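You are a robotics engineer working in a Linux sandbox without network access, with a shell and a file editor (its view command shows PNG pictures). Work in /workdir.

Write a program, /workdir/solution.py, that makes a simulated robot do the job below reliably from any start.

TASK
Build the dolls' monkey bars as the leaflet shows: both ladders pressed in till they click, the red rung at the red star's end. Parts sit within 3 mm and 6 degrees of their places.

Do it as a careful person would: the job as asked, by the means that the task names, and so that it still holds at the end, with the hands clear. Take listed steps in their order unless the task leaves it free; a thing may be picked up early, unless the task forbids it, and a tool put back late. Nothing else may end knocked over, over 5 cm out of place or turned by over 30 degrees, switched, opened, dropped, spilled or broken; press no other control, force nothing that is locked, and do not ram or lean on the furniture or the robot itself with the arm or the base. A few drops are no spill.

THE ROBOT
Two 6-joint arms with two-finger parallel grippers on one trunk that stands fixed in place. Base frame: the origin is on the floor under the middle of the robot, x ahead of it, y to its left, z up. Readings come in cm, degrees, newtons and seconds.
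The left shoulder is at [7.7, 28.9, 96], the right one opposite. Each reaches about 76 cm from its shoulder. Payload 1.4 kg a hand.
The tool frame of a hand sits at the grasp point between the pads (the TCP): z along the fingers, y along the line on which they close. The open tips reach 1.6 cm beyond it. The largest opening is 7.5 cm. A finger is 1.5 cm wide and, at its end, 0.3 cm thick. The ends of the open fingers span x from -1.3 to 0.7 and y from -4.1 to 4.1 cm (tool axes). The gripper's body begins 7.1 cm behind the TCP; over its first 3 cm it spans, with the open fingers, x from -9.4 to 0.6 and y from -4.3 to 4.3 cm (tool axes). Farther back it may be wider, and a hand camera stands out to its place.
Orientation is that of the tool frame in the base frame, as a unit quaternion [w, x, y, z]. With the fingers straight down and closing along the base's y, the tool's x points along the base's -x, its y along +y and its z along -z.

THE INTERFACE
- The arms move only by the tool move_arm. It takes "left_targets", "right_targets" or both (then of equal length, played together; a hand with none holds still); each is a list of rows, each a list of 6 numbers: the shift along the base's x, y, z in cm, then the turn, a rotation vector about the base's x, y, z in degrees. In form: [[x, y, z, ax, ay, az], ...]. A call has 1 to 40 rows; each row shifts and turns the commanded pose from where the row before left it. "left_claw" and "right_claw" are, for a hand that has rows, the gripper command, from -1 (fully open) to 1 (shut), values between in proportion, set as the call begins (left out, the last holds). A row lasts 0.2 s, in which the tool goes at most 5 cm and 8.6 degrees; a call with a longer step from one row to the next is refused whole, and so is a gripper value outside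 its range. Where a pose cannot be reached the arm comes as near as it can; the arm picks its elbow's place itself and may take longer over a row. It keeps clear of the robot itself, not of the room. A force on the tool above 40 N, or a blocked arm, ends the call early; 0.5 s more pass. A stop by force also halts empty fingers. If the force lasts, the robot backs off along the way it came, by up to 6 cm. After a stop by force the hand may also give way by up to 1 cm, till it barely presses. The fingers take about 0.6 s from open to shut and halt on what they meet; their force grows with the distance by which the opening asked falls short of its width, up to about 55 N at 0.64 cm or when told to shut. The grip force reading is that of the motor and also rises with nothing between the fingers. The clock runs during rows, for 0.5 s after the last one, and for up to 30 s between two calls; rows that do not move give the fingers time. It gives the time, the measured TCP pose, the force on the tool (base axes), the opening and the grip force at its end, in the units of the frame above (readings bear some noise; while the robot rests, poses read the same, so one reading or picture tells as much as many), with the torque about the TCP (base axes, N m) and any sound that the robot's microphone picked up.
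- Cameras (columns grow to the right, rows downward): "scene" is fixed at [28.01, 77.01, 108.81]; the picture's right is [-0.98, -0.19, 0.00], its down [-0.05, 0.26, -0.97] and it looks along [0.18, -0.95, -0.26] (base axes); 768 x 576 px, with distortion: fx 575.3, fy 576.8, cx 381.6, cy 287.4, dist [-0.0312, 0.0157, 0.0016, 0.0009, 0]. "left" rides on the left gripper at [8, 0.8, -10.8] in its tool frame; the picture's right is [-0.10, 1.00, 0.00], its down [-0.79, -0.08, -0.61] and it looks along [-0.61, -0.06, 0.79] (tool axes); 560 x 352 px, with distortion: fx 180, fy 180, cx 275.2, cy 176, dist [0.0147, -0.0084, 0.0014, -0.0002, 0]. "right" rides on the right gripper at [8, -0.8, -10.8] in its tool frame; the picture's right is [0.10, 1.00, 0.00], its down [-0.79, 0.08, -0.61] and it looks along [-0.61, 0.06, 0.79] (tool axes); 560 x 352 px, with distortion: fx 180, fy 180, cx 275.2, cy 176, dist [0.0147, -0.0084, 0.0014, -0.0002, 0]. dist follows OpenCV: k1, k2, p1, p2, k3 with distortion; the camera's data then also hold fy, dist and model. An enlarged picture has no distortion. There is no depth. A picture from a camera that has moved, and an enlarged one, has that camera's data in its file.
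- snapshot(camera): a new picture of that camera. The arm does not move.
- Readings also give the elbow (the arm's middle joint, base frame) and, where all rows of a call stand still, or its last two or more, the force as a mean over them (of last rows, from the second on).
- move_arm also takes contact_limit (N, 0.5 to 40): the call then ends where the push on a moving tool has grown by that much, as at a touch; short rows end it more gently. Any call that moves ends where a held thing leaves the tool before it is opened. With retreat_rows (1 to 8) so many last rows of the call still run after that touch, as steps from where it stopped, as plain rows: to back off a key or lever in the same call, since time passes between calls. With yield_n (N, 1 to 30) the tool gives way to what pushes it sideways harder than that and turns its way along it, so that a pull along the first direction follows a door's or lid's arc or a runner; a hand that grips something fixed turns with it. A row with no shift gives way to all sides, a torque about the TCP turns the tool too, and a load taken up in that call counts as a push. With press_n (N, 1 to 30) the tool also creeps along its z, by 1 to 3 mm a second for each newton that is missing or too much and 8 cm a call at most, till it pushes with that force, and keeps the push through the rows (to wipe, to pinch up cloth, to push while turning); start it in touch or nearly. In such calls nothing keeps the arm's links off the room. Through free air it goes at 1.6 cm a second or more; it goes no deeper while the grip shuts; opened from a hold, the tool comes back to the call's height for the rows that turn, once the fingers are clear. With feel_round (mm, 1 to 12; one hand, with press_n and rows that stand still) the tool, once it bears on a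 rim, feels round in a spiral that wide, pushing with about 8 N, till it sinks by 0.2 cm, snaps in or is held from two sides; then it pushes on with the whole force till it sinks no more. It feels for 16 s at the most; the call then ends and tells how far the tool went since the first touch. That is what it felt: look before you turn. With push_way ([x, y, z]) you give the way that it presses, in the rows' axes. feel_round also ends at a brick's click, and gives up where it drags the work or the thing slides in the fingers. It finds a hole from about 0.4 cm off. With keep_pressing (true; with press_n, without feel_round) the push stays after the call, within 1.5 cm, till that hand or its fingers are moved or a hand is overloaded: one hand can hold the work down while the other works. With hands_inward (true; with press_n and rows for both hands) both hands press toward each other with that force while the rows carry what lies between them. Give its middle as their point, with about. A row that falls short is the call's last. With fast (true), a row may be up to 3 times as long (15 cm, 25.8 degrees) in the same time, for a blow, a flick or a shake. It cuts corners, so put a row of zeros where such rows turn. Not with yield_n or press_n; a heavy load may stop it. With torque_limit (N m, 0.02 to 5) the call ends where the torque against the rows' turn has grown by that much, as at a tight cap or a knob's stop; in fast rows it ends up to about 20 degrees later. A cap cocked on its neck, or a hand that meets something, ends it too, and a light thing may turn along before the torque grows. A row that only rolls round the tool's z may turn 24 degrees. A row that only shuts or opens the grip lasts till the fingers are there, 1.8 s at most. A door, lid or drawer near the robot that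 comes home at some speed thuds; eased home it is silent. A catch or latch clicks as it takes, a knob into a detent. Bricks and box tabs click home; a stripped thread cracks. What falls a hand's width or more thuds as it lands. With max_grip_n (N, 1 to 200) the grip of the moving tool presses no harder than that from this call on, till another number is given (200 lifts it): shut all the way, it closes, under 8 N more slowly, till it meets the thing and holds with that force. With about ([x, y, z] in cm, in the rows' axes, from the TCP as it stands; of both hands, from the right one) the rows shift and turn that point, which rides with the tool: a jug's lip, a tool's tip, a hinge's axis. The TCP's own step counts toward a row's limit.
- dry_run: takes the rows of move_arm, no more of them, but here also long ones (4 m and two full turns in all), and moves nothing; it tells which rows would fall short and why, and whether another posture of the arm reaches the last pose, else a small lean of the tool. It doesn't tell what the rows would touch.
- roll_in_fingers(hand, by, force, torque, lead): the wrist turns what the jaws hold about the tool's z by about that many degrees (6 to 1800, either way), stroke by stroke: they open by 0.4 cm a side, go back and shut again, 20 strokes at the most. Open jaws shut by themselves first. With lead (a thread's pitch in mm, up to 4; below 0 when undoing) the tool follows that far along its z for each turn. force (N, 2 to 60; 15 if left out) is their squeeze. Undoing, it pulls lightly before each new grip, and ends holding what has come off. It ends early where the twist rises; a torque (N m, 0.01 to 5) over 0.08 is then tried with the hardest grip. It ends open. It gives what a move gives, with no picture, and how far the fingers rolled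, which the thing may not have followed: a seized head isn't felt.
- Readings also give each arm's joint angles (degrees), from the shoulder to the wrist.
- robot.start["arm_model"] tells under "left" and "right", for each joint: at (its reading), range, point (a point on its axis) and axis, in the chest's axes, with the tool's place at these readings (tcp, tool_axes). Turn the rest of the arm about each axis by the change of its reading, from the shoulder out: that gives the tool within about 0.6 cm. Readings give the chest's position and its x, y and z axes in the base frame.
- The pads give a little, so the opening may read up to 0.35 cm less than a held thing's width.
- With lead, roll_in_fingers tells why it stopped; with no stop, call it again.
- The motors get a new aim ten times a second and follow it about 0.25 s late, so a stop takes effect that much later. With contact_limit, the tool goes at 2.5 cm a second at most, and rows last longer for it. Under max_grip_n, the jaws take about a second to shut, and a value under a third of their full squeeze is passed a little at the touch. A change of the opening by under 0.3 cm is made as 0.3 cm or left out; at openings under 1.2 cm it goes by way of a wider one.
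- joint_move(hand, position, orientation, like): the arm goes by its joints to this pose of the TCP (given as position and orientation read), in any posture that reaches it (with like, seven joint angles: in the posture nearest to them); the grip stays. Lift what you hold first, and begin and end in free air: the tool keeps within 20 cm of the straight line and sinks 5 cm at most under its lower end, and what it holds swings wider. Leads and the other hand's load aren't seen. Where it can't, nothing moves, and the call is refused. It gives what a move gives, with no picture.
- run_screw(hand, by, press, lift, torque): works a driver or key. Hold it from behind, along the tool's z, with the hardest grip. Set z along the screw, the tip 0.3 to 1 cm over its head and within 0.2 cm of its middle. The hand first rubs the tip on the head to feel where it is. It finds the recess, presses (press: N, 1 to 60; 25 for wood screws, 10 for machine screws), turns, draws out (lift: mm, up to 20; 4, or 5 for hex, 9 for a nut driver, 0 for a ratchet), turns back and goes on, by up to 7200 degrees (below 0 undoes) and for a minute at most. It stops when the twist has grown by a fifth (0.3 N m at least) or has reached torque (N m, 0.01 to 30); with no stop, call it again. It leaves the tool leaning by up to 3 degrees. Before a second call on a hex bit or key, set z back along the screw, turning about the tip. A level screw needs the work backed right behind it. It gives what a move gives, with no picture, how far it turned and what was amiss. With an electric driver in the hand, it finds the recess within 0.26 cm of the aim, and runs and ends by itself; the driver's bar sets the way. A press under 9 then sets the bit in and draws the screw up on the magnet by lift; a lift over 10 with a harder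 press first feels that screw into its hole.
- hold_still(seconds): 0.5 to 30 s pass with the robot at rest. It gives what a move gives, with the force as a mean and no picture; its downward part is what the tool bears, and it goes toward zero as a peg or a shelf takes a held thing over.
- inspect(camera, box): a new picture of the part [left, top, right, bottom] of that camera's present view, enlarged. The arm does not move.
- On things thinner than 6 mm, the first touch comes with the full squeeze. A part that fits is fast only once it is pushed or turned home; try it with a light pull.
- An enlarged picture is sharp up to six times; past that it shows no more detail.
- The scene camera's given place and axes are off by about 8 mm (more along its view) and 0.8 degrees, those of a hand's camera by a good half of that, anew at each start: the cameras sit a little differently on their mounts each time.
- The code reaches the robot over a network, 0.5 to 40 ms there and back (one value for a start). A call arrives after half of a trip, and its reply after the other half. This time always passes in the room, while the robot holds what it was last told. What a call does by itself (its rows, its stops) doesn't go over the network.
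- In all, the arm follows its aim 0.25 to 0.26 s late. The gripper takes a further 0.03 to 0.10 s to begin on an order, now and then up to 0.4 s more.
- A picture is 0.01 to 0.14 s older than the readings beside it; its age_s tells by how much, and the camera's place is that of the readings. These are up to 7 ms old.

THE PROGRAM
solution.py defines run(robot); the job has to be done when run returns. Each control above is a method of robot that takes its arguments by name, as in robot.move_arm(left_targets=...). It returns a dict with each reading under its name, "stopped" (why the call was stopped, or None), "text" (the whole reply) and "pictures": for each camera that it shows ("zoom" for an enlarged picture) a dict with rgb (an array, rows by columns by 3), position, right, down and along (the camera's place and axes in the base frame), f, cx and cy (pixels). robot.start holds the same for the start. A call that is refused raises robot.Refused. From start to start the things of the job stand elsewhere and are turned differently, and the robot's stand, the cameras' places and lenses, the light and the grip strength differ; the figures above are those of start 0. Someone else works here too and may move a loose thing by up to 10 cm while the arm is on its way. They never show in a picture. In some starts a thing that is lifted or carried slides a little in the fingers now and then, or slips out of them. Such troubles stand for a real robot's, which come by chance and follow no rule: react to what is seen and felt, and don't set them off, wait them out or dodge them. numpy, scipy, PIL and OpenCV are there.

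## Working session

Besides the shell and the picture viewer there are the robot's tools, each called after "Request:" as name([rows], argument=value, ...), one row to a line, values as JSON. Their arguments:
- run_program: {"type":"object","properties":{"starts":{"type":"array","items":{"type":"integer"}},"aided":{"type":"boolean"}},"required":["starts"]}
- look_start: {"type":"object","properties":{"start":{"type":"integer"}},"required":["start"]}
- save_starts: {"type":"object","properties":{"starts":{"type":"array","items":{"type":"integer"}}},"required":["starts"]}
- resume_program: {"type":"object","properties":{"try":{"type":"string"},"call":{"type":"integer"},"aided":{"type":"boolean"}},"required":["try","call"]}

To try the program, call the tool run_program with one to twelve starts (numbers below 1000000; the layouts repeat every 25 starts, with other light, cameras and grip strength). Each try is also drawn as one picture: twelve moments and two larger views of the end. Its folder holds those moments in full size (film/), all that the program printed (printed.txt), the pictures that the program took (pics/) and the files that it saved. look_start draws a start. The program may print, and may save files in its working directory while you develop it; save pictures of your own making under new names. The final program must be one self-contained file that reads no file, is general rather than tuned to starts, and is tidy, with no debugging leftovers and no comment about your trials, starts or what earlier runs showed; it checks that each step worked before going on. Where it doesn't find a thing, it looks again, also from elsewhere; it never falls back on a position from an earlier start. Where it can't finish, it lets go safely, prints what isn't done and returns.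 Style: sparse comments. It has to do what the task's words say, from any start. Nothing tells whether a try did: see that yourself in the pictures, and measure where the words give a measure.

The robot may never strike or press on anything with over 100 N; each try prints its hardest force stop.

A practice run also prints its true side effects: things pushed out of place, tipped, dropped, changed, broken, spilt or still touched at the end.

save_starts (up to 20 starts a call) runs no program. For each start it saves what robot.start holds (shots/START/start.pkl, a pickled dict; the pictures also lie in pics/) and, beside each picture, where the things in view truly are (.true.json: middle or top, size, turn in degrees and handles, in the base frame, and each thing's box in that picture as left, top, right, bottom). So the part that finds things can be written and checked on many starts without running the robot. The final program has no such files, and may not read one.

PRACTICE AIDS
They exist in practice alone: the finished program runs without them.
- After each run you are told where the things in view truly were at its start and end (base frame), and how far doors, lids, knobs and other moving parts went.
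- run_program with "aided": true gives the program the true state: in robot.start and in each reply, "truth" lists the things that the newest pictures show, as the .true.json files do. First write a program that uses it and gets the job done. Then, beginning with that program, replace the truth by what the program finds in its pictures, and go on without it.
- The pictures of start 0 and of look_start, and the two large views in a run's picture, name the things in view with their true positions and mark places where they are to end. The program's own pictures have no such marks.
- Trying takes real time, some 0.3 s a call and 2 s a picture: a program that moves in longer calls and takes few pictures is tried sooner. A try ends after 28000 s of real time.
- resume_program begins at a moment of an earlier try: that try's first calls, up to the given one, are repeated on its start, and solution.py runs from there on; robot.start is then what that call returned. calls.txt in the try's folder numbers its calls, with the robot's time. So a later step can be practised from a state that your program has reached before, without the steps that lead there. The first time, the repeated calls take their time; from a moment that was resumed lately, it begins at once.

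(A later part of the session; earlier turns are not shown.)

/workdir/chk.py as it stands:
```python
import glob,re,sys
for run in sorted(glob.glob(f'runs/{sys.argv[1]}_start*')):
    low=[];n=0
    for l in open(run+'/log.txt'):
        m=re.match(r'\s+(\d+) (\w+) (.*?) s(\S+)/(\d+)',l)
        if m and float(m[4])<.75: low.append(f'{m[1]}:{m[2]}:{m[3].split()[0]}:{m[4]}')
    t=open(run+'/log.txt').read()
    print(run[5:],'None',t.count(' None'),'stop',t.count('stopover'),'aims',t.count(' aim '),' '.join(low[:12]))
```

Request:
run_program(starts=[83,88,87,92,93,94,95,96,97,98,99,100])

```text
start 83: the program ran to its end; ended at 596 s after 542 calls; force stops 0; side effects: none; picture: runs/033_start83/film.png
truly, at the start (base frame, cm): notched rail middle [30.4, -1.7, 74.9], turned 88.0 degrees; notched rail middle [44.0, 4.7, 74.9], turned 119.0 degrees; red rung middle [52.7, -40.5, 75.6], turned -89.0 degrees; orange rung middle [52.4, -27.5, 75.6], turned -89.0 degrees; yellow rung middle [52.8, -45.1, 75.6], turned -89.0 degrees; green rung middle [52.5, -31.9, 75.6], turned -89.0 degrees; blue rung middle [52.6, -36.3, 75.6], turned -89.0 degrees; end ladder middle [57.1, 26.5, 82.6], turned -118.0 degrees; end ladder middle [53.9, 20.5, 82.6], turned -118.0 degrees; ladder holder middle [55.5, 23.5, 74.9], turned -118.0 degrees; rung holder middle [52.6, -36.2, 75.0], turned -89.0 degrees
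truly, at the end (base frame, cm): notched rail middle [53.8, -5.0, 90.1], turned 90.0 degrees; notched rail middle [59.8, -5.1, 90.1], turned 90.0 degrees; red rung middle [56.8, 1.8, 90.4], turned -91.0 degrees; orange rung middle [56.8, -1.6, 90.4], turned -90.0 degrees; yellow rung middle [56.9, -5.0, 90.4], turned -91.0 degrees; green rung middle [56.7, -8.4, 90.4], turned -91.0 degrees; blue rung middle [56.7, -11.8, 90.4], turned -91.0 degrees; end ladder middle [56.8, -15.2, 83.2], turned -90.0 degrees; end ladder middle [56.8, 5.2, 83.2], turned -90.0 degrees; rung holder middle [52.5, -36.7, 75.0], turned -89.0 degrees; tower roof middle [50.3, 48.5, 76.9], turned -93.0 degrees; ladder holder middle [55.4, 23.6, 74.9], turned -119.0 degrees; tower post middle [62.0, 45.0, 79.2], turned -90.0 degrees; tower post middle [62.0, 51.0, 79.2], turned -90.0 degrees
rail: the rail is no longer where it was
Done.

start 88: the program ran to its end; ended at 563 s after 587 calls; force stops 0; side effects: none; picture: runs/033_start88/film.png
truly, at the start (base frame, cm): notched rail middle [44.6, 14.2, 74.9], turned 111.0 degrees; notched rail middle [33.6, -8.1, 74.9], turned -4.0 degrees; red rung middle [45.6, -31.4, 75.6], turned -112.0 degrees; orange rung middle [50.6, -19.4, 75.6], turned -112.0 degrees; yellow rung middle [43.9, -35.6, 75.6], turned -112.0 degrees; green rung middle [48.9, -23.4, 75.6], turned -112.0 degrees; blue rung middle [47.2, -27.5, 75.6], turned -112.0 degrees; end ladder middle [55.4, 30.4, 82.6], turned -80.0 degrees; end ladder middle [56.6, 23.8, 82.6], turned -80.0 degrees; ladder holder middle [56.0, 27.1, 74.9], turned -80.0 degrees; rung holder middle [47.3, -27.4, 75.0], turned -112.0 degrees
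truly, at the end (base frame, cm): notched rail middle [53.9, -0.1, 90.1], turned 90.0 degrees; notched rail middle [59.9, 0.0, 90.1], turned 90.0 degrees; red rung middle [56.8, 6.8, 90.4], turned -89.0 degrees; orange rung middle [56.8, 3.4, 90.4], turned -89.0 degrees; yellow rung middle [57.0, 0.0, 90.4], turned -89.0 degrees; green rung middle [56.8, -3.4, 90.4], turned -89.0 degrees; blue rung middle [56.8, -6.8, 90.4], turned -89.0 degrees; end ladder middle [56.8, 10.2, 83.2], turned -90.0 degrees; end ladder middle [56.8, -10.2, 83.2], turned -90.0 degrees; rung holder middle [47.2, -27.5, 75.0], turned -112.0 degrees; tower roof middle [50.3, 53.5, 76.9], turned -93.0 degrees; ladder holder middle [56.0, 27.1, 74.9], turned -80.0 degrees; tower post middle [62.0, 50.0, 79.2], turned -90.0 degrees
rail: the rail is no longer where it was
Done.

start 87: the program ran to its end; ended at 592 s after 585 calls; force stops 0; side effects: none; picture: runs/033_start87/film.png
truly, at the start (base frame, cm): notched rail middle [37.1, 17.4, 74.9], turned -128.0 degrees; notched rail middle [41.5, -17.5, 74.9], turned 106.0 degrees; red rung middle [54.4, -36.4, 75.6], turned -95.0 degrees; orange rung middle [55.6, -23.4, 75.6], turned -95.0 degrees; yellow rung middle [54.0, -41.0, 75.6], turned -95.0 degrees; green rung middle [55.2, -27.8, 75.6], turned -95.0 degrees; blue rung middle [54.8, -32.2, 75.6], turned -95.0 degrees; end ladder middle [56.8, 28.9, 82.6], turned -127.0 degrees; end ladder middle [52.7, 23.4, 82.6], turned -127.0 degrees; rung holder middle [54.8, -32.1, 75.0], turned -95.0 degrees; tower roof middle [50.3, 53.5, 76.9], turned -93.0 degrees; ladder holder middle [54.7, 26.2, 74.9], turned -127.0 degrees; tower post middle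 [62.0, 50.0, 79.2], turned -90.0 degrees; tower post middle [62.0, 56.0, 79.2], turned -90.0 degrees; tower post middle [67.6, 50.0, 79.2], turned -90.0 degrees
truly, at the end (base frame, cm): notched rail middle [53.8, 0.0, 90.1], turned -90.0 degrees; notched rail middle [59.8, -0.1, 90.1], turned 90.0 degrees; red rung middle [56.7, 6.8, 90.4], turned -91.0 degrees; orange rung middle [56.8, 3.4, 90.4], turned -91.0 degrees; yellow rung middle [56.8, 0.0, 90.4], turned -91.0 degrees; green rung middle [56.9, -3.4, 90.4], turned -91.0 degrees; blue rung middle [56.8, -6.8, 90.4], turned -91.0 degrees; end ladder middle [56.8, -10.2, 83.2], turned -90.0 degrees; end ladder middle [56.8, 10.2, 83.2], turned -90.0 degrees; rung holder middle [54.8, -32.1, 75.0], turned -95.0 degrees; tower roof middle [50.3, 53.5, 76.9], turned -93.0 degrees; ladder holder middle [54.7, 26.1, 74.9], turned -127.0 degrees; tower post middle [62.0, 50.0, 79.2], turned -90.0 degrees
rail: the rail is no longer where it was
Done.

start 92: the program ran to its end; ended at 545 s after 518 calls; force stops 0; side effects: none; picture: runs/033_start92/film.png
truly, at the start (base frame, cm): notched rail middle [30.3, 4.1, 74.9], turned -124.0 degrees; notched rail middle [63.9, -10.0, 74.9], turned -100.0 degrees; red rung middle [48.0, -35.9, 75.6], turned -102.0 degrees; orange rung middle [50.8, -23.1, 75.6], turned -102.0 degrees; yellow rung middle [47.0, -40.3, 75.6], turned -102.0 degrees; green rung middle [49.8, -27.4, 75.6], turned -102.0 degrees; blue rung middle [48.9, -31.7, 75.6], turned -102.0 degrees; end ladder middle [62.7, 31.1, 82.6], turned -76.0 degrees; end ladder middle [64.3, 24.5, 82.6], turned -76.0 degrees; rung holder middle [48.9, -31.6, 75.0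], turned -102.0 degrees
truly, at the end (base frame, cm): notched rail middle [53.8, 0.0, 90.1], turned -90.0 degrees; notched rail middle [59.8, 0.0, 90.1], turned 90.0 degrees; red rung middle [56.9, 6.8, 90.4], turned -90.0 degrees; orange rung middle [56.8, 3.4, 90.4], turned -90.0 degrees; yellow rung middle [56.8, 0.0, 90.4], turned -90.0 degrees; green rung middle [56.7, -3.4, 90.4], turned -90.0 degrees; blue rung middle [56.8, -6.8, 90.4], turned -90.0 degrees; end ladder middle [56.8, 10.2, 83.2], turned -90.0 degrees; end ladder middle [56.8, -10.2, 83.2], turned -90.0 degrees; rung holder middle [48.9, -31.8, 75.0], turned -102.0 degrees; tower roof middle [50.3, 53.5, 76.9], turned -93.0 degrees; tower post middle [62.0, 50.0, 79.2], turned -90.0 degrees
Done.

start 93: the program ran to its end; ended at 501 s after 496 calls; force stops 0; side effects: none; picture: runs/033_start93/film.png
truly, at the start (base frame, cm): notched rail middle [38.1, -3.1, 74.9], turned 46.0 degrees; notched rail middle [32.4, 16.8, 74.9], turned -53.0 degrees; red rung middle [42.8, -31.6, 75.6], turned -128.0 degrees; orange rung middle [50.9, -21.4, 75.6], turned -128.0 degrees; yellow rung middle [40.0, -35.2, 75.6], turned -128.0 degrees; green rung middle [48.2, -24.8, 75.6], turned -128.0 degrees; blue rung middle [45.4, -28.3, 75.6], turned -128.0 degrees; end ladder middle [57.5, 30.3, 82.6], turned -118.0 degrees; end ladder middle [54.3, 24.2, 82.6], turned -118.0 degrees; rung holder middle [45.5, -28.2, 75.0], turned -128.0 degrees; ladder holder middle [55.9, 27.2, 74.9], turned -118.0 degrees
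truly, at the end (base frame, cm): notched rail middle [59.8, 0.0, 90.1], turned 90.0 degrees; notched rail middle [53.8, 0.0, 90.1], turned -90.0 degrees; red rung middle [56.9, 6.8, 90.4], turned -89.0 degrees; orange rung middle [56.8, 3.4, 90.4], turned -89.0 degrees; yellow rung middle [56.9, 0.0, 90.4], turned -89.0 degrees; green rung middle [56.9, -3.4, 90.4], turned -90.0 degrees; blue rung middle [56.8, -6.8, 90.4], turned -89.0 degrees; end ladder middle [56.8, -10.2, 83.2], turned -90.0 degrees; end ladder middle [56.8, 10.2, 83.2], turned -90.0 degrees; rung holder middle [45.4, -28.3, 75.0], turned -128.0 degrees; tower roof middle [50.3, 53.5, 76.9], turned -93.0 degrees; ladder holder middle [55.8, 27.2, 74.9], turned -118.0 degrees; tower post middle [62.0, 50.0, 79.2], turned -90.0 degrees
Done.

start 94: the program ran to its end; ended at 526 s after 510 calls; force stops 0; side effects: none; picture: runs/033_start94/film.png
truly, at the start (base frame, cm): notched rail middle [37.3, 2.8, 74.9], turned -101.0 degrees; notched rail middle [39.5, -25.2, 74.9], turned -121.0 degrees; red rung middle [56.2, -41.5, 75.6], turned -86.0 degrees; orange rung middle [55.3, -28.5, 75.6], turned -86.0 degrees; yellow rung middle [56.5, -46.0, 75.6], turned -86.0 degrees; green rung middle [55.6, -32.8, 75.6], turned -86.0 degrees; blue rung middle [55.9, -37.2, 75.6], turned -86.0 degrees; end ladder middle [56.2, 13.5, 82.6], turned -88.0 degrees; end ladder middle [56.5, 6.7, 82.6], turned -88.0 degrees; tower roof middle [50.3, 43.5, 76.9], turned -93.0 degrees; rung holder middle [55.9, -37.2, 75.0], turned -86.0 degrees; tower post middle [62.0, 40.0, 79.2], turned -90.0 degrees; tower post middle [62.0, 46.0, 79.2], turned -90.0 degrees; post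 holder middle [64.8, 43.0, 74.8], turned -90.0 degrees; tower post middle [67.6, 40.0, 79.2], turned -90.0 degrees; tower deck middle [44.8, 70.0, 74.4], turned -88.0 degrees
truly, at the end (base frame, cm): notched rail middle [59.8, -9.9, 90.1], turned -90.0 degrees; notched rail middle [53.8, -10.1, 90.1], turned -90.0 degrees; red rung middle [56.8, -3.2, 90.4], turned -89.0 degrees; orange rung middle [56.8, -6.6, 90.4], turned -89.0 degrees; yellow rung middle [56.9, -10.0, 90.4], turned -89.0 degrees; green rung middle [56.8, -13.4, 90.4], turned -88.0 degrees; blue rung middle [56.8, -16.8, 90.4], turned -89.0 degrees; end ladder middle [56.8, 0.2, 83.2], turned -90.0 degrees; end ladder middle [56.8, -20.2, 83.2], turned -90.0 degrees; tower roof middle [50.3, 43.5, 76.9], turned -93.0 degrees; rung holder middle [55.9, -37.2, 75.0], turned -86.0 degrees; tower post middle [62.0, 40.0, 79.2], turned -90.0 degrees; tower post middle [62.0, 46.0, 79.2], turned -90.0 degrees
Done.

start 95: the program ran to its end; ended at 556 s after 530 calls; force stops 0; side effects: none; picture: runs/033_start95/film.png
truly, at the start (base frame, cm): notched rail middle [38.7, 16.4, 74.9], turned -52.0 degrees; notched rail middle [36.3, -9.6, 74.9], turned -29.0 degrees; red rung middle [52.9, -32.3, 75.6], turned -118.0 degrees; orange rung middle [59.0, -20.8, 75.6], turned -118.0 degrees; yellow rung middle [50.8, -36.3, 75.6], turned -118.0 degrees; green rung middle [56.9, -24.7, 75.6], turned -118.0 degrees; blue rung middle [54.9, -28.6, 75.6], turned -118.0 degrees; end ladder middle [55.7, 33.1, 82.6], turned -83.0 degrees; end ladder middle [56.4, 26.4, 82.6], turned -83.0 degrees; tower roof middle [50.3, 53.5, 76.9], turned -93.0 degrees; ladder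 holder middle [56.0, 29.7, 74.9], turned -83.0 degrees; tower post middle [62.0, 50.0, 79.2], turned -90.0 degrees; tower post middle [67.6, 50.0, 79.2], turned -90.0 degrees; rung holder middle [54.9, -28.5, 75.0], turned -118.0 degrees; post holder middle [64.8, 53.0, 74.8], turned -90.0 degrees
truly, at the end (base frame, cm): notched rail middle [59.8, 0.0, 90.1], turned -90.0 degrees; notched rail middle [53.8, 0.0, 90.1], turned 90.0 degrees; red rung middle [56.8, 6.7, 90.4], turned -90.0 degrees; orange rung middle [56.7, 3.3, 90.4], turned -90.0 degrees; yellow rung middle [56.6, 0.0, 90.4], turned -90.0 degrees; green rung middle [56.8, -3.5, 90.4], turned -90.0 degrees; blue rung middle [56.8, -6.8, 90.4], turned -90.0 degrees; end ladder middle [56.8, 10.2, 83.2], turned -90.0 degrees; end ladder middle [56.8, -10.2, 83.2], turned -90.0 degrees; tower roof middle [50.3, 53.5, 76.9], turned -93.0 degrees; ladder holder middle [56.0, 29.7, 74.9], turned -84.0 degrees; rung holder middle [54.8, -28.5, 75.0], turned -118.0 degrees; tower post middle [62.0, 50.0, 79.2], turned -90.0 degrees
Done.

start 96: the program ran to its end; ended at 553 s after 535 calls; force stops 0; side effects: none; picture: runs/033_start96/film.png
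truly, at the start (base frame, cm): notched rail middle [39.1, -9.3, 74.9], turned 17.0 degrees; notched rail middle [37.5, -19.8, 74.9], turned 12.0 degrees; red rung middle [51.7, -42.3, 75.6], turned -94.0 degrees; orange rung middle [52.7, -29.3, 75.6], turned -94.0 degrees; yellow rung middle [51.4, -46.8, 75.6], turned -94.0 degrees; green rung middle [52.4, -33.6, 75.6], turned -94.0 degrees; blue rung middle [52.1, -38.0, 75.6], turned -94.0 degrees; end ladder middle [71.0, 18.7, 82.6], turned -86.0 degrees; end ladder middle [71.5, 12.0, 82.6], turned -86.0 degrees; rung holder middle [52.1, -38.0, 75.0], turned -94.0 degrees
truly, at the end (base frame, cm): notched rail middle [59.8, -5.0, 90.1], turned -90.0 degrees; notched rail middle [53.8, -5.0, 90.1], turned 90.0 degrees; red rung middle [56.7, 1.8, 90.4], turned -89.0 degrees; orange rung middle [56.8, -1.7, 90.4], turned -89.0 degrees; yellow rung middle [56.7, -5.0, 90.4], turned -90.0 degrees; green rung middle [56.7, -8.4, 90.4], turned -90.0 degrees; blue rung middle [56.7, -11.9, 90.4], turned -90.0 degrees; end ladder middle [56.8, -15.2, 83.2], turned -90.0 degrees; end ladder middle [56.8, 5.2, 83.2], turned -90.0 degrees; tower roof middle [50.3, 48.5, 76.9], turned -93.0 degrees; rung holder middle [52.1, -38.0, 75.0], turned -94.0 degrees; tower post middle [62.0, 45.0, 79.2], turned -90.0 degrees; tower post middle [62.0, 51.0, 79.2], turned -90.0 degrees
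Done.

start 97: the program ran to its end; ended at 526 s after 513 calls; force stops 0; side effects: none; picture: runs/033_start97/film.png
truly, at the start (base frame, cm): notched rail middle [63.4, 3.9, 74.9], turned -86.0 degrees; notched rail middle [41.1, 8.2, 74.9], turned -174.0 degrees; red rung middle [54.4, -38.3, 75.6], turned -73.0 degrees; orange rung middle [50.7, -25.8, 75.6], turned -73.0 degrees; yellow rung middle [55.7, -42.6, 75.6], turned -73.0 degrees; green rung middle [51.9, -30.0, 75.6], turned -73.0 degrees; blue rung middle [53.2, -34.2, 75.6], turned -73.0 degrees; end ladder middle [51.7, 22.7, 82.6], turned -105.0 degrees; end ladder middle [49.9, 16.1, 82.6], turned -105.0 degrees; tower roof middle [50.3, 48.5, 76.9], turned -93.0 degrees; rung holder middle [53.2, -34.1, 75.0], turned -73.0 degrees; ladder holder middle [50.8, 19.4, 74.9], turned -105.0 degrees; tower post middle [62.0, 45.0, 79.2], turned -90.0 degrees; tower post middle [62.0, 51.0, 79.2], turned -90.0 degrees; tower post middle [67.6, 45.0, 79.2], turned -90.0 degrees; post holder middle [64.8, 48.0, 74.8], turned -90.0 degrees
truly, at the end (base frame, cm): notched rail middle [59.8, -5.0, 90.1], turned -90.0 degrees; notched rail middle [53.8, -4.9, 90.1], turned 90.0 degrees; red rung middle [56.8, 1.8, 90.4], turned -91.0 degrees; orange rung middle [56.8, -1.6, 90.4], turned -91.0 degrees; yellow rung middle [56.8, -5.0, 90.4], turned -91.0 degrees; green rung middle [56.9, -8.3, 90.4], turned -91.0 degrees; blue rung middle [56.8, -11.8, 90.4], turned -90.0 degrees; end ladder middle [56.8, -15.2, 83.2], turned -90.0 degrees; end ladder middle [56.8, 5.2, 83.2], turned -90.0 degrees; tower roof middle [50.3, 48.5, 76.9], turned -93.0 degrees; ladder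 holder middle [50.2, 19.6, 74.9], turned -104.0 degrees; rung holder middle [53.2, -34.2, 75.0], turned -73.0 degrees; tower post middle [62.0, 45.0, 79.2], turned -90.0 degrees; tower post middle [62.0, 51.0, 79.2], turned -90.0 degrees
Done.

start 98: the program ran to its end; ended at 566 s after 554 calls; force stops 0; side effects: none; picture: runs/033_start98/film.png
truly, at the start (base frame, cm): notched rail middle [43.1, -1.8, 74.9], turned 60.0 degrees; notched rail middle [42.4, 21.2, 74.9], turned 174.0 degrees; red rung middle [44.7, -34.6, 75.6], turned -71.0 degrees; orange rung middle [40.3, -22.3, 75.6], turned -71.0 degrees; yellow rung middle [46.2, -38.9, 75.6], turned -71.0 degrees; green rung middle [41.8, -26.4, 75.6], turned -71.0 degrees; blue rung middle [43.3, -30.6, 75.6], turned -71.0 degrees; end ladder middle [67.7, 30.5, 82.6], turned -122.0 degrees; end ladder middle [64.2, 24.7, 82.6], turned -122.0 degrees; rung holder middle [43.2, -30.5, 75.0], turned -71.0 degrees
truly, at the end (base frame, cm): notched rail middle [59.9, 0.0, 90.1], turned 90.0 degrees; notched rail middle [53.9, 0.0, 90.1], turned 90.0 degrees; red rung middle [57.0, 6.8, 90.4], turned -90.0 degrees; orange rung middle [57.0, 3.4, 90.4], turned -90.0 degrees; yellow rung middle [56.9, 0.0, 90.4], turned -90.0 degrees; green rung middle [57.0, -3.4, 90.4], turned -90.0 degrees; blue rung middle [56.9, -6.7, 90.4], turned -90.0 degrees; end ladder middle [56.8, 10.2, 83.2], turned -90.0 degrees; end ladder middle [56.8, -10.2, 83.2], turned -90.0 degrees; rung holder middle [43.3, -30.6, 75.0], turned -71.0 degrees; tower roof middle [50.3, 53.5, 76.9], turned -93.0 degrees; tower post middle [62.0, 50.0, 79.2], turned -90.0 degrees
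Done.

start 99: the program ran to its end; ended at 511 s after 501 calls; force stops 0; side effects: none; picture: runs/033_start99/film.png
truly, at the start (base frame, cm): notched rail middle [43.3, 15.3, 74.9], turned 99.0 degrees; notched rail middle [37.5, -12.4, 74.9], turned 106.0 degrees; red rung middle [51.0, -31.1, 75.6], turned -88.0 degrees; orange rung middle [50.5, -18.0, 75.6], turned -88.0 degrees; yellow rung middle [51.2, -35.6, 75.6], turned -88.0 degrees; green rung middle [50.7, -22.4, 75.6], turned -88.0 degrees; blue rung middle [50.8, -26.8, 75.6], turned -88.0 degrees; end ladder middle [73.1, 25.4, 82.6], turned -122.0 degrees; end ladder middle [69.5, 19.6, 82.6], turned -122.0 degrees; rung holder middle [50.8, -26.7, 75.0], turned -88.0 degrees
truly, at the end (base frame, cm): notched rail middle [53.8, 0.0, 90.1], turned 90.0 degrees; notched rail middle [59.9, 0.0, 90.1], turned 90.0 degrees; red rung middle [56.9, 6.7, 90.4], turned -90.0 degrees; orange rung middle [56.8, 3.4, 90.4], turned -90.0 degrees; yellow rung middle [56.8, 0.0, 90.4], turned -90.0 degrees; green rung middle [56.8, -3.5, 90.4], turned -90.0 degrees; blue rung middle [56.7, -6.8, 90.4], turned -89.0 degrees; end ladder middle [56.8, -10.2, 83.2], turned -90.0 degrees; end ladder middle [56.8, 10.2, 83.2], turned -90.0 degrees; tower roof middle [50.3, 53.5, 76.9], turned -93.0 degrees; rung holder middle [50.8, -26.8, 75.0], turned -88.0 degrees; tower post middle [62.0, 50.0, 79.2], turned -90.0 degrees
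Done.

start 100: the program ran to its end; ended at 573 s after 550 calls; force stops 0; side effects: none; picture: runs/033_start100/film.png
truly, at the start (base frame, cm): notched rail middle [35.9, 15.1, 74.9], turned -27.0 degrees; notched rail middle [29.8, -11.3, 74.9], turned -125.0 degrees; red rung middle [54.9, -34.9, 75.6], turned -100.0 degrees; orange rung middle [57.1, -22.0, 75.6], turned -100.0 degrees; yellow rung middle [54.1, -39.4, 75.6], turned -100.0 degrees; green rung middle [56.3, -26.4, 75.6], turned -100.0 degrees; blue rung middle [55.6, -30.7, 75.6], turned -100.0 degrees; end ladder middle [65.6, 28.3, 82.6], turned -120.0 degrees; end ladder middle [62.2, 22.4, 82.6], turned -120.0 degrees; rung holder middle [55.6, -30.6, 75.0], turned -100.0 degrees
truly, at the end (base frame, cm): notched rail middle [59.8, 0.1, 90.1], turned -90.0 degrees; notched rail middle [53.8, 0.1, 90.1], turned -90.0 degrees; red rung middle [56.9, 6.8, 90.4], turned -90.0 degrees; orange rung middle [56.8, 3.4, 90.4], turned -90.0 degrees; yellow rung middle [56.9, 0.1, 90.4], turned -90.0 degrees; green rung middle [56.9, -3.3, 90.4], turned -90.0 degrees; blue rung middle [56.9, -6.7, 90.4], turned -90.0 degrees; end ladder middle [56.8, -10.2, 83.2], turned -90.0 degrees; end ladder middle [56.8, 10.2, 83.2], turned -90.0 degrees; tower roof middle [50.3, 53.5, 76.9], turned -93.0 degrees; rung holder middle [55.6, -30.6, 75.0], turned -100.0 degrees; tower post middle [62.0, 50.0, 79.2], turned -90.0 degrees
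rail: stopped in row 5 (left hand): the held thing left the tool; the commanded pose is now the measured one
Done.
```

```bash
cd /workdir; ls runs | tail -3; python3 chk.py 033 | cut -c1-160; for s in 83 88 87; do echo == $s; grep -B3 -A5 "no longer" runs/033_start$s/log.txt | cut -c1-150; done; echo == 100; grep -B7 -A10 "rail: stopped" runs/033_start100/log.txt | cut -c1-170
```

```text
033_start97
033_start98
033_start99
033_start100 None 0 stop 0 aims 33 
033_start83 None 0 stop 0 aims 37 15:sight:rail:0.35 30:sight:rail:0.73 31:pick:rail:0.00 47:sight:orange:0.73 63:check:yellow:0.73
033_start87 None 0 stop 0 aims 36 
033_start88 None 0 stop 0 aims 36 
033_start92 None 0 stop 1 aims 34 4:pick:rail:0.74
033_start93 None 0 stop 0 aims 34 
033_start94 None 0 stop 0 aims 36 
033_start95 None 0 stop 0 aims 33 
033_start96 None 0 stop 0 aims 32 
033_start97 None 0 stop 0 aims 33 
033_start98 None 0 stop 0 aims 37 
033_start99 None 0 stop 0 aims 32 
== 83
   push 20.0 [-0.48  0.17 -0.84  0.92 -0.48 -0.46] [-6.1  2.7 24. ] True
== t239 c194 rail right cost 0.2 [-1.7   0.69  1.53] lean 43 w 2.6 spin 0 from [43.98  3.93 74.89] 
  15 sight rail s0.35/181 d [0. 0. 0. 0. 0. 0.] cams 0.42/181/0.1 NOT SEEN
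rail: the rail is no longer where it was
  search 9 white 9 [38.97  3.42 74.94] 120 1
== t260 c207 rail right cost 0.2 [-1.7   0.69  1.53] lean 43 w 2.6 spin 0 from [38.97  3.42 74.94] 
  16 sight rail s0.96/404 d [-0.    0.07 -0.04  0.43 -0.92 -0.06] cams 0.96/404/0.0 
  17 sight rail s0.95/394 d [ 0.01 -0.02 -0.01  0.23 -0.12  0.08] cams 0.95/394/0.0 
  18 sight rail s0.85/386 d [-0.01 -0.02 -0.    0.    0.09 -0.  ] cams 0.93/386/0.0 
== 88
   push 14.0 [-0.38 -0.35 -0.79 -0.15  0.21 -0.82] [-4.1  1.9 14.5] True
== t221 c208 rail left cost 0.2 [1.7  0.74 1.48] lean 47 w 2.6 spin 0 from [43.41 14.84 74.92] 
  15 sight rail s0.99/301 d [-1.73  6.9   0.02  0.37 -0.96  0.35] cams 0.99/301/0.0 
rail: the rail is no longer where it was
  search 9 white 9 [41.71 21.63 74.91] 113 0
== t230 c216 rail left cost 0.2 [1.7  0.74 1.48] lean 48 w 2.6 spin 0 from [32.94 -7.68 74.93] 
  16 sight rail s0.96/415 d [ 0.04 -0.05 -0.08 -0.16 -0.43  0.26] cams 0.96/415/0.0 
  17 sight rail s0.95/403 d [ 0.03  0.05 -0.01  0.3   0.15 -0.05] cams 0.95/403/0.0 
  18 sight rail s0.92/397 d [ 0.    0.01  0.01  0.37  0.01 -0.05] cams 0.92/397/0.0 
== 87
== t232 c206 rail right cost 0.5 [-1.7   0.69  1.53] lean 44 w 2.6 spin 0 from [ 40.29 -18.81  74.93] 
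  15 sight rail s0.97/407 d [ 0.15 -0.17  0.03 -0.17 -0.9  -0.05] cams 0.97/407/0.0 
  16 sight rail s0.99/257 d [ 0.09  9.02  0.01 -0.03  1.15  0.09] cams 0.99/257/0.4 
rail: the rail is no longer where it was
  search 9 white 9 [40.92 -9.68 74.96] 103 0
== t249 c220 rail right cost 0.2 [-1.7   0.74  1.48] lean 48 w 2.6 spin 0 from [40.92 -9.68 74.96] 
  17 sight rail s0.96/413 d [ 0.03 -0.05 -0.07 -0.05 -1.02 -0.16] cams 0.96/413/0.0 
  18 sight rail s0.97/412 d [ 0.   -0.01 -0.01 -0.13  0.9   0.09] cams 0.97/412/0.0 
  19 sight rail s0.96/416 d [ 0.02 -0.07  0.01 -0.04  0.24  0.06] cams 0.96/416/0.0 
== 100
== t281 c263 rail left cost 0.8 [5.1  0.59 1.61] lean 37 w 2.6 spin 0 from [ 30.09 -11.55  74.89] 
  23 sight rail s0.98/408 d [-0.01 -0.06 -0.08 -0.21  0.08 -0.06] cams 0.98/408/0.1 
  24 sight rail s0.98/398 d [ 0.02 -0.01  0.03 -0.14  0.32 -0.08] cams 0.98/398/0.0 
  25 sight rail s0.97/398 d [-0.    0.03 -0.05  0.33  0.34 -0.06] cams 0.97/398/0.1 
   closed 2.48
  26 pick rail s0.97/368 d [-0.1  -0.07 -0.02  0.07 -0.63 -0.1 ] cams 0.97/368/0.0 
   !! 278 ['stopped in row 5 (left hand): the held thing left the tool; the commanded pose is now the measured one']
rail: stopped in row 5 (left hand): the held thing left the tool; the commanded pose is now the measured one
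  search 9 white 9 [ 36.05 -10.93  74.89] 65 1
== t308 c283 rail right cost 0.2 [-1.7   0.64  1.57] lean 41 w 2.6 spin 0 from [ 36.05 -10.93  74.89] 
  27 sight rail s0.96/404 d [-0.1  -0.18 -0.04 -0.4   0.63 -0.39] cams 0.96/404/0.0 
  28 sight rail s0.94/392 d [ 0.02 -0.09 -0.01  0.13  0.28 -0.04] cams 0.94/392/0.1 
  29 sight rail s0.95/396 d [-0.02 -0.04  0.01  0.18  0.54  0.03] cams 0.95/396/0.0 
   closed 2.5
  30 pick rail s0.93/368 d [ 0.08 -0.09 -0.03  0.22 -1.32  0.19] cams 0.93/368/0.0 
  31 aim rail s0.92/1328 d [ 0.    0.01 -0.01 -0.07  1.59  0.01] off [-0.    0.21  4.33 -0.07  0.21  4.39] cams 0.93/1853/0.1 0.96/2149/0.1 
  32 aim rail s0.90/1569 d [-0.   -0.02  0.   -0.07 -0.8  -0.1 ] off [0.11 0.   2.82 0.14 0.   2.68] cams 0.93/1975/0.1 0.95/1958/0.1 
  33 aim rail s0.93/1662 d [-0.    0.01  0.    0.09 -0.    0.12] off [-0.22  0.05  2.3  -0.21  0.05  2.33] cams 0.94/1667/0.1 0.96/1966/0.1 
```

View /workdir/runs/033_start100/film.png

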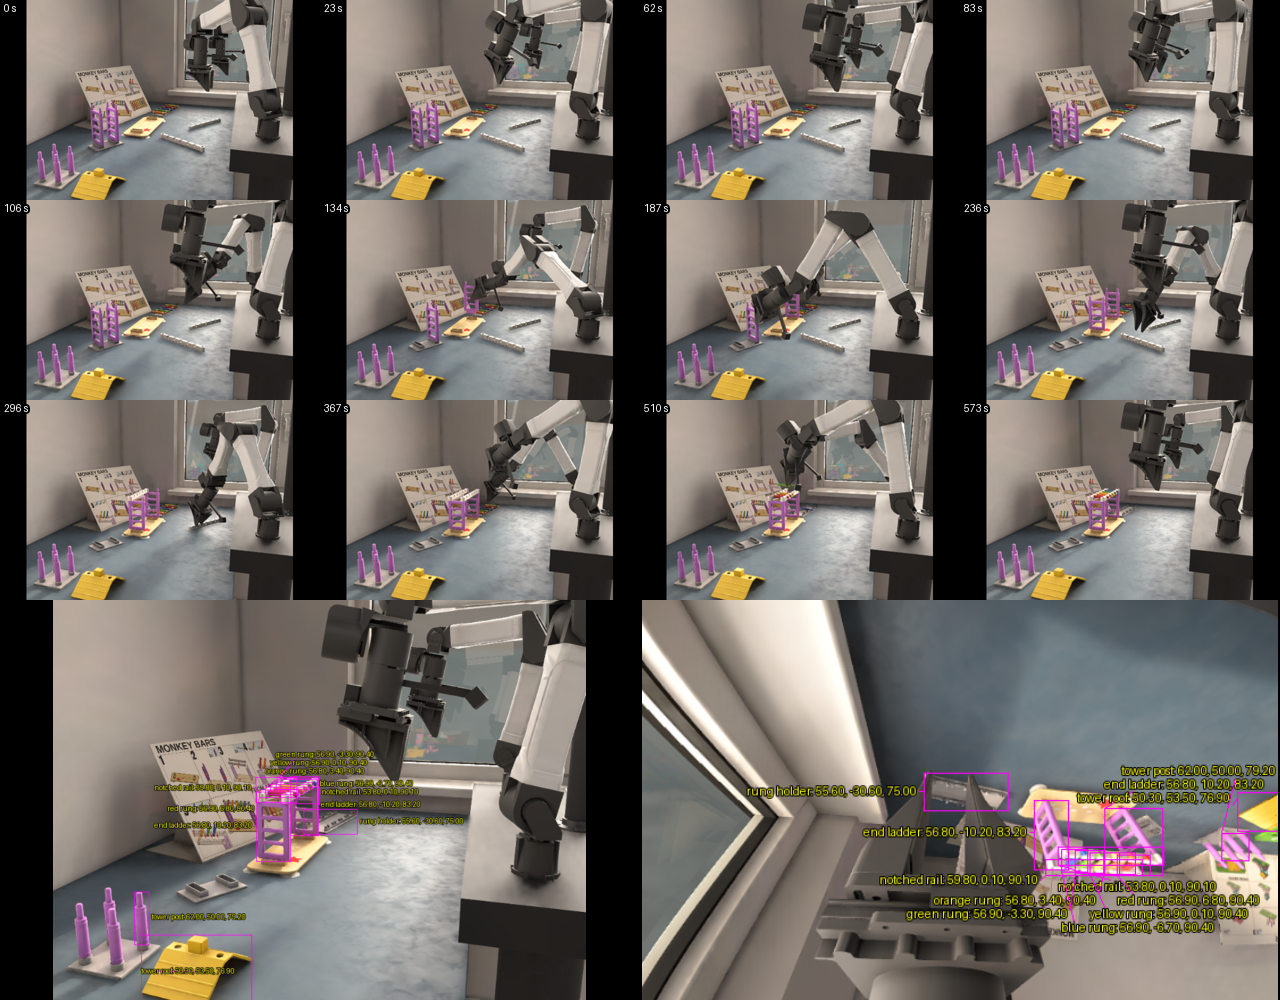

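```bash
cd /workdir; for f in $(grep -l "left the tool" runs/0[23]*/log.txt); do case $f in runs/03[123]*|runs/02[0-5]*) echo $f; grep "^==\|left the tool" $f | grep -B1 "!!" | cut -c1-130;; esac; done; echo; grep -h "^== .* rail" runs/03[123]*/log.txt | sed 's/.*cost [0-9.]* \[ *-\?\([0-9.]*\).* w \([0-9.]*\).*/\1 \2/' | awk '{printf "%.0f %s\n",$1,$2}' | sort | uniq -c
```

```text
runs/031_start71/log.txt
== t274 c257 rail left cost 0.2 [1.7  0.74 1.48] lean 49 w 2.6 spin 0 from [ 37.8  -19.99  74.81] 
   !! 269 ['heard: thud', 'stopped in row 7 (left hand): the held thing left the tool; the commanded pose is now the measured one'
runs/031_start75/log.txt
== t264 c246 rail left cost 0.8 [5.1  0.59 1.61] lean 36 w 2.6 spin 0 from [ 30.05 -11.41  74.91] 
   !! 258 ['stopped in row 1 (left hand): the held thing left the tool; the commanded pose is now the measured one']
runs/033_start100/log.txt
== t281 c263 rail left cost 0.8 [5.1  0.59 1.61] lean 37 w 2.6 spin 0 from [ 30.09 -11.55  74.89] 
   !! 278 ['stopped in row 5 (left hand): the held thing left the tool; the commanded pose is now the measured one']

      2 1 1.2
      2 2 1.2
     74 2 2.6
     11 5 2.6
```

```bash
cd /workdir; cat mk.sh; cat src/a_kin.py src/e_plan.py src/i_choose.py
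```

```text
#!/bin/bash
cd /workdir; cat src/[a-z]_*.py $@ > solution.py; python3 -m py_compile solution.py
"""Builds the dolls' monkey bars: two ladders, two rails and five rungs."""
import collections
import copy
import functools
import heapq
import itertools
import math

import cv2
import numpy as np
from scipy import ndimage
from scipy.optimize import least_squares
from scipy.spatial.transform import Rotation

EX, EY, EZ = np.eye(3)
HANDS = ('left', 'right')


# ---------------------------------------------------------------- geometry (cm, degrees)

def unit(v):
    return v / (np.linalg.norm(v, axis=-1, keepdims=True) + 1e-12)


def rot(vector):
    return cv2.Rodrigues(np.radians(np.asarray(vector, float)))[0]


def rotvec(R):
    axis = np.array([R[2, 1] - R[1, 2], R[0, 2] - R[2, 0], R[1, 0] - R[0, 1]]) / 2
    sine, cosine = np.linalg.norm(axis), (np.trace(R[:3, :3]) - 1) / 2
    if cosine < -0.99:
        return Rotation.from_matrix(R[:3, :3]).as_rotvec(degrees=True)
    return axis * math.degrees(math.atan2(sine, cosine)) / max(sine, 1e-12)


def pose(p=(0, 0, 0), R=None):
    T = np.eye(4)
    T[:3, 3] = p
    if R is not None:
        T[:3, :3] = R
    return T


def turn(x=0.0, y=0.0, z=0.0):
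    return pose(R=rot([x, y, z]))


def shift(x=0.0, y=0.0, z=0.0):
    return pose((x, y, z))


def inv(T):
    return pose(-T[:3, :3].T @ T[:3, 3], T[:3, :3].T)


def apply(T, points):
    return np.asarray(points) @ T[:3, :3].T + T[:3, 3]


def gap(A, B):
    """Shift and turn, in the common frame, that take pose A to pose B."""
    return np.r_[B[:3, 3] - A[:3, 3], rotvec(B[:3, :3] @ A[:3, :3].T)]


def moved(T, step):
    return pose(T[:3, 3] + step[:3], rot(step[3:]) @ T[:3, :3] if len(step) > 3 else T[:3, :3])


def raised(T, height):
    return shift(z=height) @ T


def lever(arm):
    """Maps a body's shift and turn to the shift of a point that lies this far from its origin."""
    return np.hstack([np.eye(3), np.radians(np.cross(np.eye(3), arm)).T])


def apart(A, B):
    d = gap(A, B)
    return np.linalg.norm(d[:3]), np.linalg.norm(d[3:])


def angle(a, b):
    return math.degrees(math.acos(np.clip(unit(a) @ unit(b), -1, 1)))


def heading(v):
    return math.degrees(math.atan2(v[1], v[0]))


def ramp(x, low, high):
    return np.clip((x - low) / (high - low), 0, 1)


def reaching(p, bearing=0.0, lean=0.0):
    """Tool pose with the fingers leaning from straight down toward a bearing."""
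    return pose(p, rot([0, 0, bearing]) @ rot([0, 180 - lean, 0]))


# ---------------------------------------------------------------- the arms

UPPER_ARM, FOREARM, WRIST, HAND_LENGTH, TCP_OFFSET = 26.4, (-6.0, 24.5), 7.4, 16.63, 4.4
FOREARM_LENGTH = math.hypot(*FOREARM)
JOINT_LOW = np.array([-148, -88, 16, -88, -88, -118.0])
JOINT_HIGH = np.array([173, 118, 175, 88, 88, 118.0])


class Kinematics:
    """Joints: swing, shoulder, elbow, wrist pitch, wrist yaw (0 straight), roll; right-handed for both arms."""

    def __init__(self, root):
        self.root, self.back = root, inv(root)

    def frames(self, q):
        shoulder = self.root @ turn(z=q[0]) @ shift(x=2) @ turn(y=q[1])
        elbow = shoulder @ shift(z=UPPER_ARM) @ turn(y=q[2])
        pitch = elbow @ shift(FOREARM[0], 0, FOREARM[1]) @ turn(y=q[3])
        yaw = pitch @ shift(z=WRIST) @ turn(x=q[4])
        return shoulder, elbow, pitch, yaw, yaw @ turn(z=q[5]) @ shift(TCP_OFFSET, 0, HAND_LENGTH)

    def forward(self, q):
        return self.frames(q)[-1]

    def jacobian(self, q):
        """The tool's shift and turn for one degree of each joint."""
        shoulder, elbow, pitch, yaw, tool = self.frames(q)
        axes = np.array([self.root[:3, 2], shoulder[:3, 1], elbow[:3, 1], pitch[:3, 1], yaw[:3, 0], yaw[:3, 2]])
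        places = np.array([F[:3, 3] for F in (self.root, shoulder, elbow, pitch, yaw, yaw)])
        return np.hstack([np.radians(np.cross(axes, tool[:3, 3] - places)), axes]).T

    def inverse(self, T):
        """Joints for a tool pose, whatever their ranges, or None where the arm is too short."""
        T = self.back @ T
        x, z = T[:3, 0], T[:3, 2]
        p = T[:3, 3] - HAND_LENGTH * z - TCP_OFFSET * x
        swing = math.atan2(p[1], p[0])
        c, s = math.cos(swing), math.sin(swing)
        out, side = z[0] * c + z[1] * s, z[1] * c - z[0] * s
        pitch = math.atan2(out, z[2]) % (2 * math.pi)
        r = math.hypot(p[0], p[1]) - 2 - WRIST * math.sin(pitch)
        h = p[2] - WRIST * math.cos(pitch)
        bend = (r * r + h * h - UPPER_ARM ** 2 - FOREARM_LENGTH ** 2) / (2 * UPPER_ARM * FOREARM_LENGTH)
        if abs(bend) >= 1:
            return None
        bend = math.acos(bend)
        shoulder = math.atan2(r, h) - math.atan2(FOREARM_LENGTH * math.sin(bend),
                                                 UPPER_ARM + FOREARM_LENGTH * math.cos(bend))
        elbow = bend - math.atan2(*FOREARM)
        axis = np.array([math.cos(pitch) * c, math.cos(pitch) * s, -math.sin(pitch)])
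        roll = math.atan2(-axis @ T[:3, 1], axis @ x)
        return np.degrees([swing, shoulder, elbow, pitch - shoulder - elbow, -math.asin(min(max(side, -1), 1)), roll])


# ---------------------------------------------------------------- keeping clear

class Obstacles:
    """Oriented boxes, each given as a pose with low and high corners."""

    def __init__(self, boxes):
        self.R = np.hstack([T[:3, :3] for T, _ in boxes])
        self.centres = np.array([T[:3, 3] @ T[:3, :3] + np.mean(box, 0) for T, box in boxes])
        self.halves = np.array([np.ptp(box, axis=0) / 2 for _, box in boxes])

    def room(self, balls):
        """The least distance that the balls keep, beyond the room they need."""
        d = np.abs((balls[:, :3] @ self.R).reshape(len(balls), -1, 3) - self.centres) - self.halves
        distance = np.linalg.norm(np.maximum(d, 0), axis=-1) + np.minimum(d.max(-1), 0)
        return (distance.min(1) - balls[:, 3] - balls[:, 4]).min()


def room_between(a, b):
    a, b = a[a[:, 3] > 0.6], b[b[:, 3] > 0.6]
    return (np.linalg.norm(a[:, None, :3] - b[:, :3], axis=-1) - a[:, None, 3] - b[:, 3]).min() - 3


def hidden(eye, points, balls):
    sight = points - eye
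    along = np.clip((balls[:, :3] - eye) @ sight.T / np.sum(sight ** 2, 1), 0, 1)
    miss = np.linalg.norm(eye + along[..., None] * sight - balls[:, None, :3], axis=-1)
    return (miss < balls[:, 3:4] + 0.3).any(0)


def visible(arm, q, points, balls, opening=None):
    """Which points the arm's camera has in its picture from posture q, past its own hand and these balls."""
    camera = arm.kin.forward(q) @ arm.mount
    c = apply(inv(camera), points)
    framed = (np.abs(c[:, 0]) < 1.4 * c[:, 2]) & (np.abs(c[:, 1]) < 0.9 * c[:, 2])
    return framed & ~hidden(camera[:3, 3], points, np.vstack([arm.balls(q, opening)[:-6], balls]))


def route(arm, goal, room):
    """A joint path along which room(q) stays ample, or None."""
    start, rng = arm.q, np.random.default_rng(0)
    ends = (room(start), room(goal))
    length = np.array([1, 0.9, 0.7, 0.45, 0.35, 0.25])

    def needed(q):
        return min(1.5, *(r - 0.3 + 0.15 * np.linalg.norm((q - e) * length) for r, e in zip(ends, (start, goal))))

    def free(a, b):
        between = np.linspace(a, b, int(np.linalg.norm((b - a) * length) / 1.5) + 2)[1:-1]
        return all(room(q) > needed(q) for q in rng.permutation(between))

    if free(start, goal):
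        return [goal]
    nodes = [start, goal]
    for end, up, back in itertools.product((start, goal), (0, 4, 9, 15, 22), (0, 6, 14)):
        T = arm.kin.forward(end)
        nodes.append(arm.posture(moved(T, up * EZ - back * unit((T[:3, 3] - arm.kin.root[:3, 3]) * [1, 1, 0]))))
    nodes = [q for q in nodes if q is not None]
    for _ in range(80):
        a, b = rng.choice(nodes, 2)
        nodes.append(a + (b - a) * rng.random() + rng.normal(size=6) * 12)
    nodes = nodes[:2] + [q for q in nodes[2:] if arm.slack(q) > 4 and room(q) > needed(q)]
    queue, done = [(0.0, 0.0, [0])], set()
    while queue:
        _, cost, path = heapq.heappop(queue)
        if path[-1] in done or len(path) > 1 and not free(nodes[path[-2]], nodes[path[-1]]):
            continue
        if path[-1] == 1:
            return [nodes[k] for k in path[1:]]
        done.add(path[-1])
        for k in set(range(len(nodes))) - done:
            total = cost + 5 + np.linalg.norm((nodes[k] - nodes[path[-1]]) * length)
            heapq.heappush(queue, (total + np.linalg.norm((goal - nodes[k]) * length), total, path + [k]))
    return None


# ---------------------------------------------------------------- choosing a hand and a grasp

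HOVER, LIFT, AWKWARD, BARRED = 2.5, 3.5, 3.5, 1e3
SPOTS = [shift(x, y) @ turn(z=yaw) for x in (33, 38, 43, 49, 55) for y in range(-24, 25, 6) for yaw in range(0, 180, 15)]
Transfer = collections.namedtuple('Transfer', 'cost part arm grasp goal twin place')


def strain(arm, poses, opening, obstacles):
    """How awkward these tool poses are for an arm; BARRED where one is out of reach or blocked."""
    postures = [arm.posture(T, 5) for T in poses]
    if any(q is None for q in postures):
        return BARRED
    room = min(obstacles.room(arm.balls(q, opening)[5:]) for q in postures)
    slack = min(arm.slack(q) for q in postures)
    return BARRED if room < 0 else 2 * ramp(room, 0.6, 0) ** 2 + 3 * ramp(slack, 35, 5) ** 2


def handling(arm, grasp, T, obstacles, rise=LIFT):
    """The strain of taking or leaving a part at pose T."""
    tool = T @ grasp.T
    return strain(arm, (tool, grasp.clear(tool, HOVER), raised(tool, rise)), grasp.opening, obstacles)


def holds(arms, part, T, may_turn=False):
    """All ways (cost, arm, grasp) to hold a part that lies at pose T."""
    itself = Obstacles([(np.eye(4), part.shape.bounds)])
    return [(grasp.cost, arm, grasp) for grasp in part.grasps(T) for arm in arms
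            if (may_turn or not grasp.skew) and itself.room(placed(grasp.T, PALM)) > 0]


def pickups(ways, T, obstacles):
    ways = [(cost + handling(arm, grasp, grasp.turned(T), obstacles), arm, grasp) for cost, arm, grasp in ways]
    return [way for way in ways if way[0] < BARRED]


def cheapest(transfers):
    return min((t for t in transfers if t and t.cost < BARRED), key=lambda t: t.cost, default=None)


def deliver(part, ways, goal, obstacles, place=None):
    """The cheapest transfer of a part, held in one of these ways, to a goal; or None."""
    best, rise = None, part.entry + HOVER if place else LIFT
    for cost, arm, grasp in sorted(ways, key=lambda way: way[0]):
        for twin in part.twins if best is None or cost < best.cost else ():
            total = cost + handling(arm, grasp, goal @ twin, obstacles, rise) + (1 - twin[2, 2]) * 8
            best = cheapest([best, Transfer(total, part, arm, grasp, goal, twin, place)])
    return best


def stopover(world, part, ways, place, ahead=(), drop=0.0):
    """The cheapest transfer to a free spot of the table from which the part can go on to its place; or None."""
    now, then = world.obstacles([part]), world.obstacles([part], ahead)
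    things, options = Obstacles(world.boxes([part])[1:] + list(ahead)), []
    for rank, (release, rest) in enumerate(part.stopovers(ways[0][2]) if ways else ()):
        onward = [deliver(part, [way], place.pose(), then, place) for way in holds(world.rig.arms, part, rest)]
        onward = sorted((t[:1] + t[2:4] for t in onward if t), key=lambda way: way[0])[:12]
        for spot in SPOTS:
            T = spot @ rest
            if things.room(placed(T, part.balls)) > 2:
                aside = np.linalg.norm(spot[:2, 3] - (38, 0)) / 50
                later = min([20 + 4 * rank + 10 * aside] + [way[0] for way in pickups(onward, T, then)])
                options.append((later + aside, raised(spot @ release, drop)))
    best = None
    for later, goal in sorted(options, key=lambda option: option[0]):
        if best and later + 0.5 > best.cost:
            break
        best = cheapest([best, deliver(part, [(cost + later, arm, grasp) for cost, arm, grasp in ways], goal, now)])
    return best


def plan(world, part, place, ahead=()):
    """The next transfer that brings a part toward its place, with these boxes standing by then; or None."""
    may_turn = not world.lodged(part) and not world.mates(part)
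    ways, then = holds(world.rig.arms, part, part.T, may_turn), world.obstacles([part], ahead)
    direct = deliver(part, pickups(ways, part.T, then), place.pose(), then, place)
    if direct and direct.cost < AWKWARD:
        return direct
    detour = stopover(world, part, pickups(ways, part.T, world.obstacles([part])), place, ahead)
    return cheapest([direct, detour and detour._replace(cost=detour.cost + AWKWARD / 2)])
```

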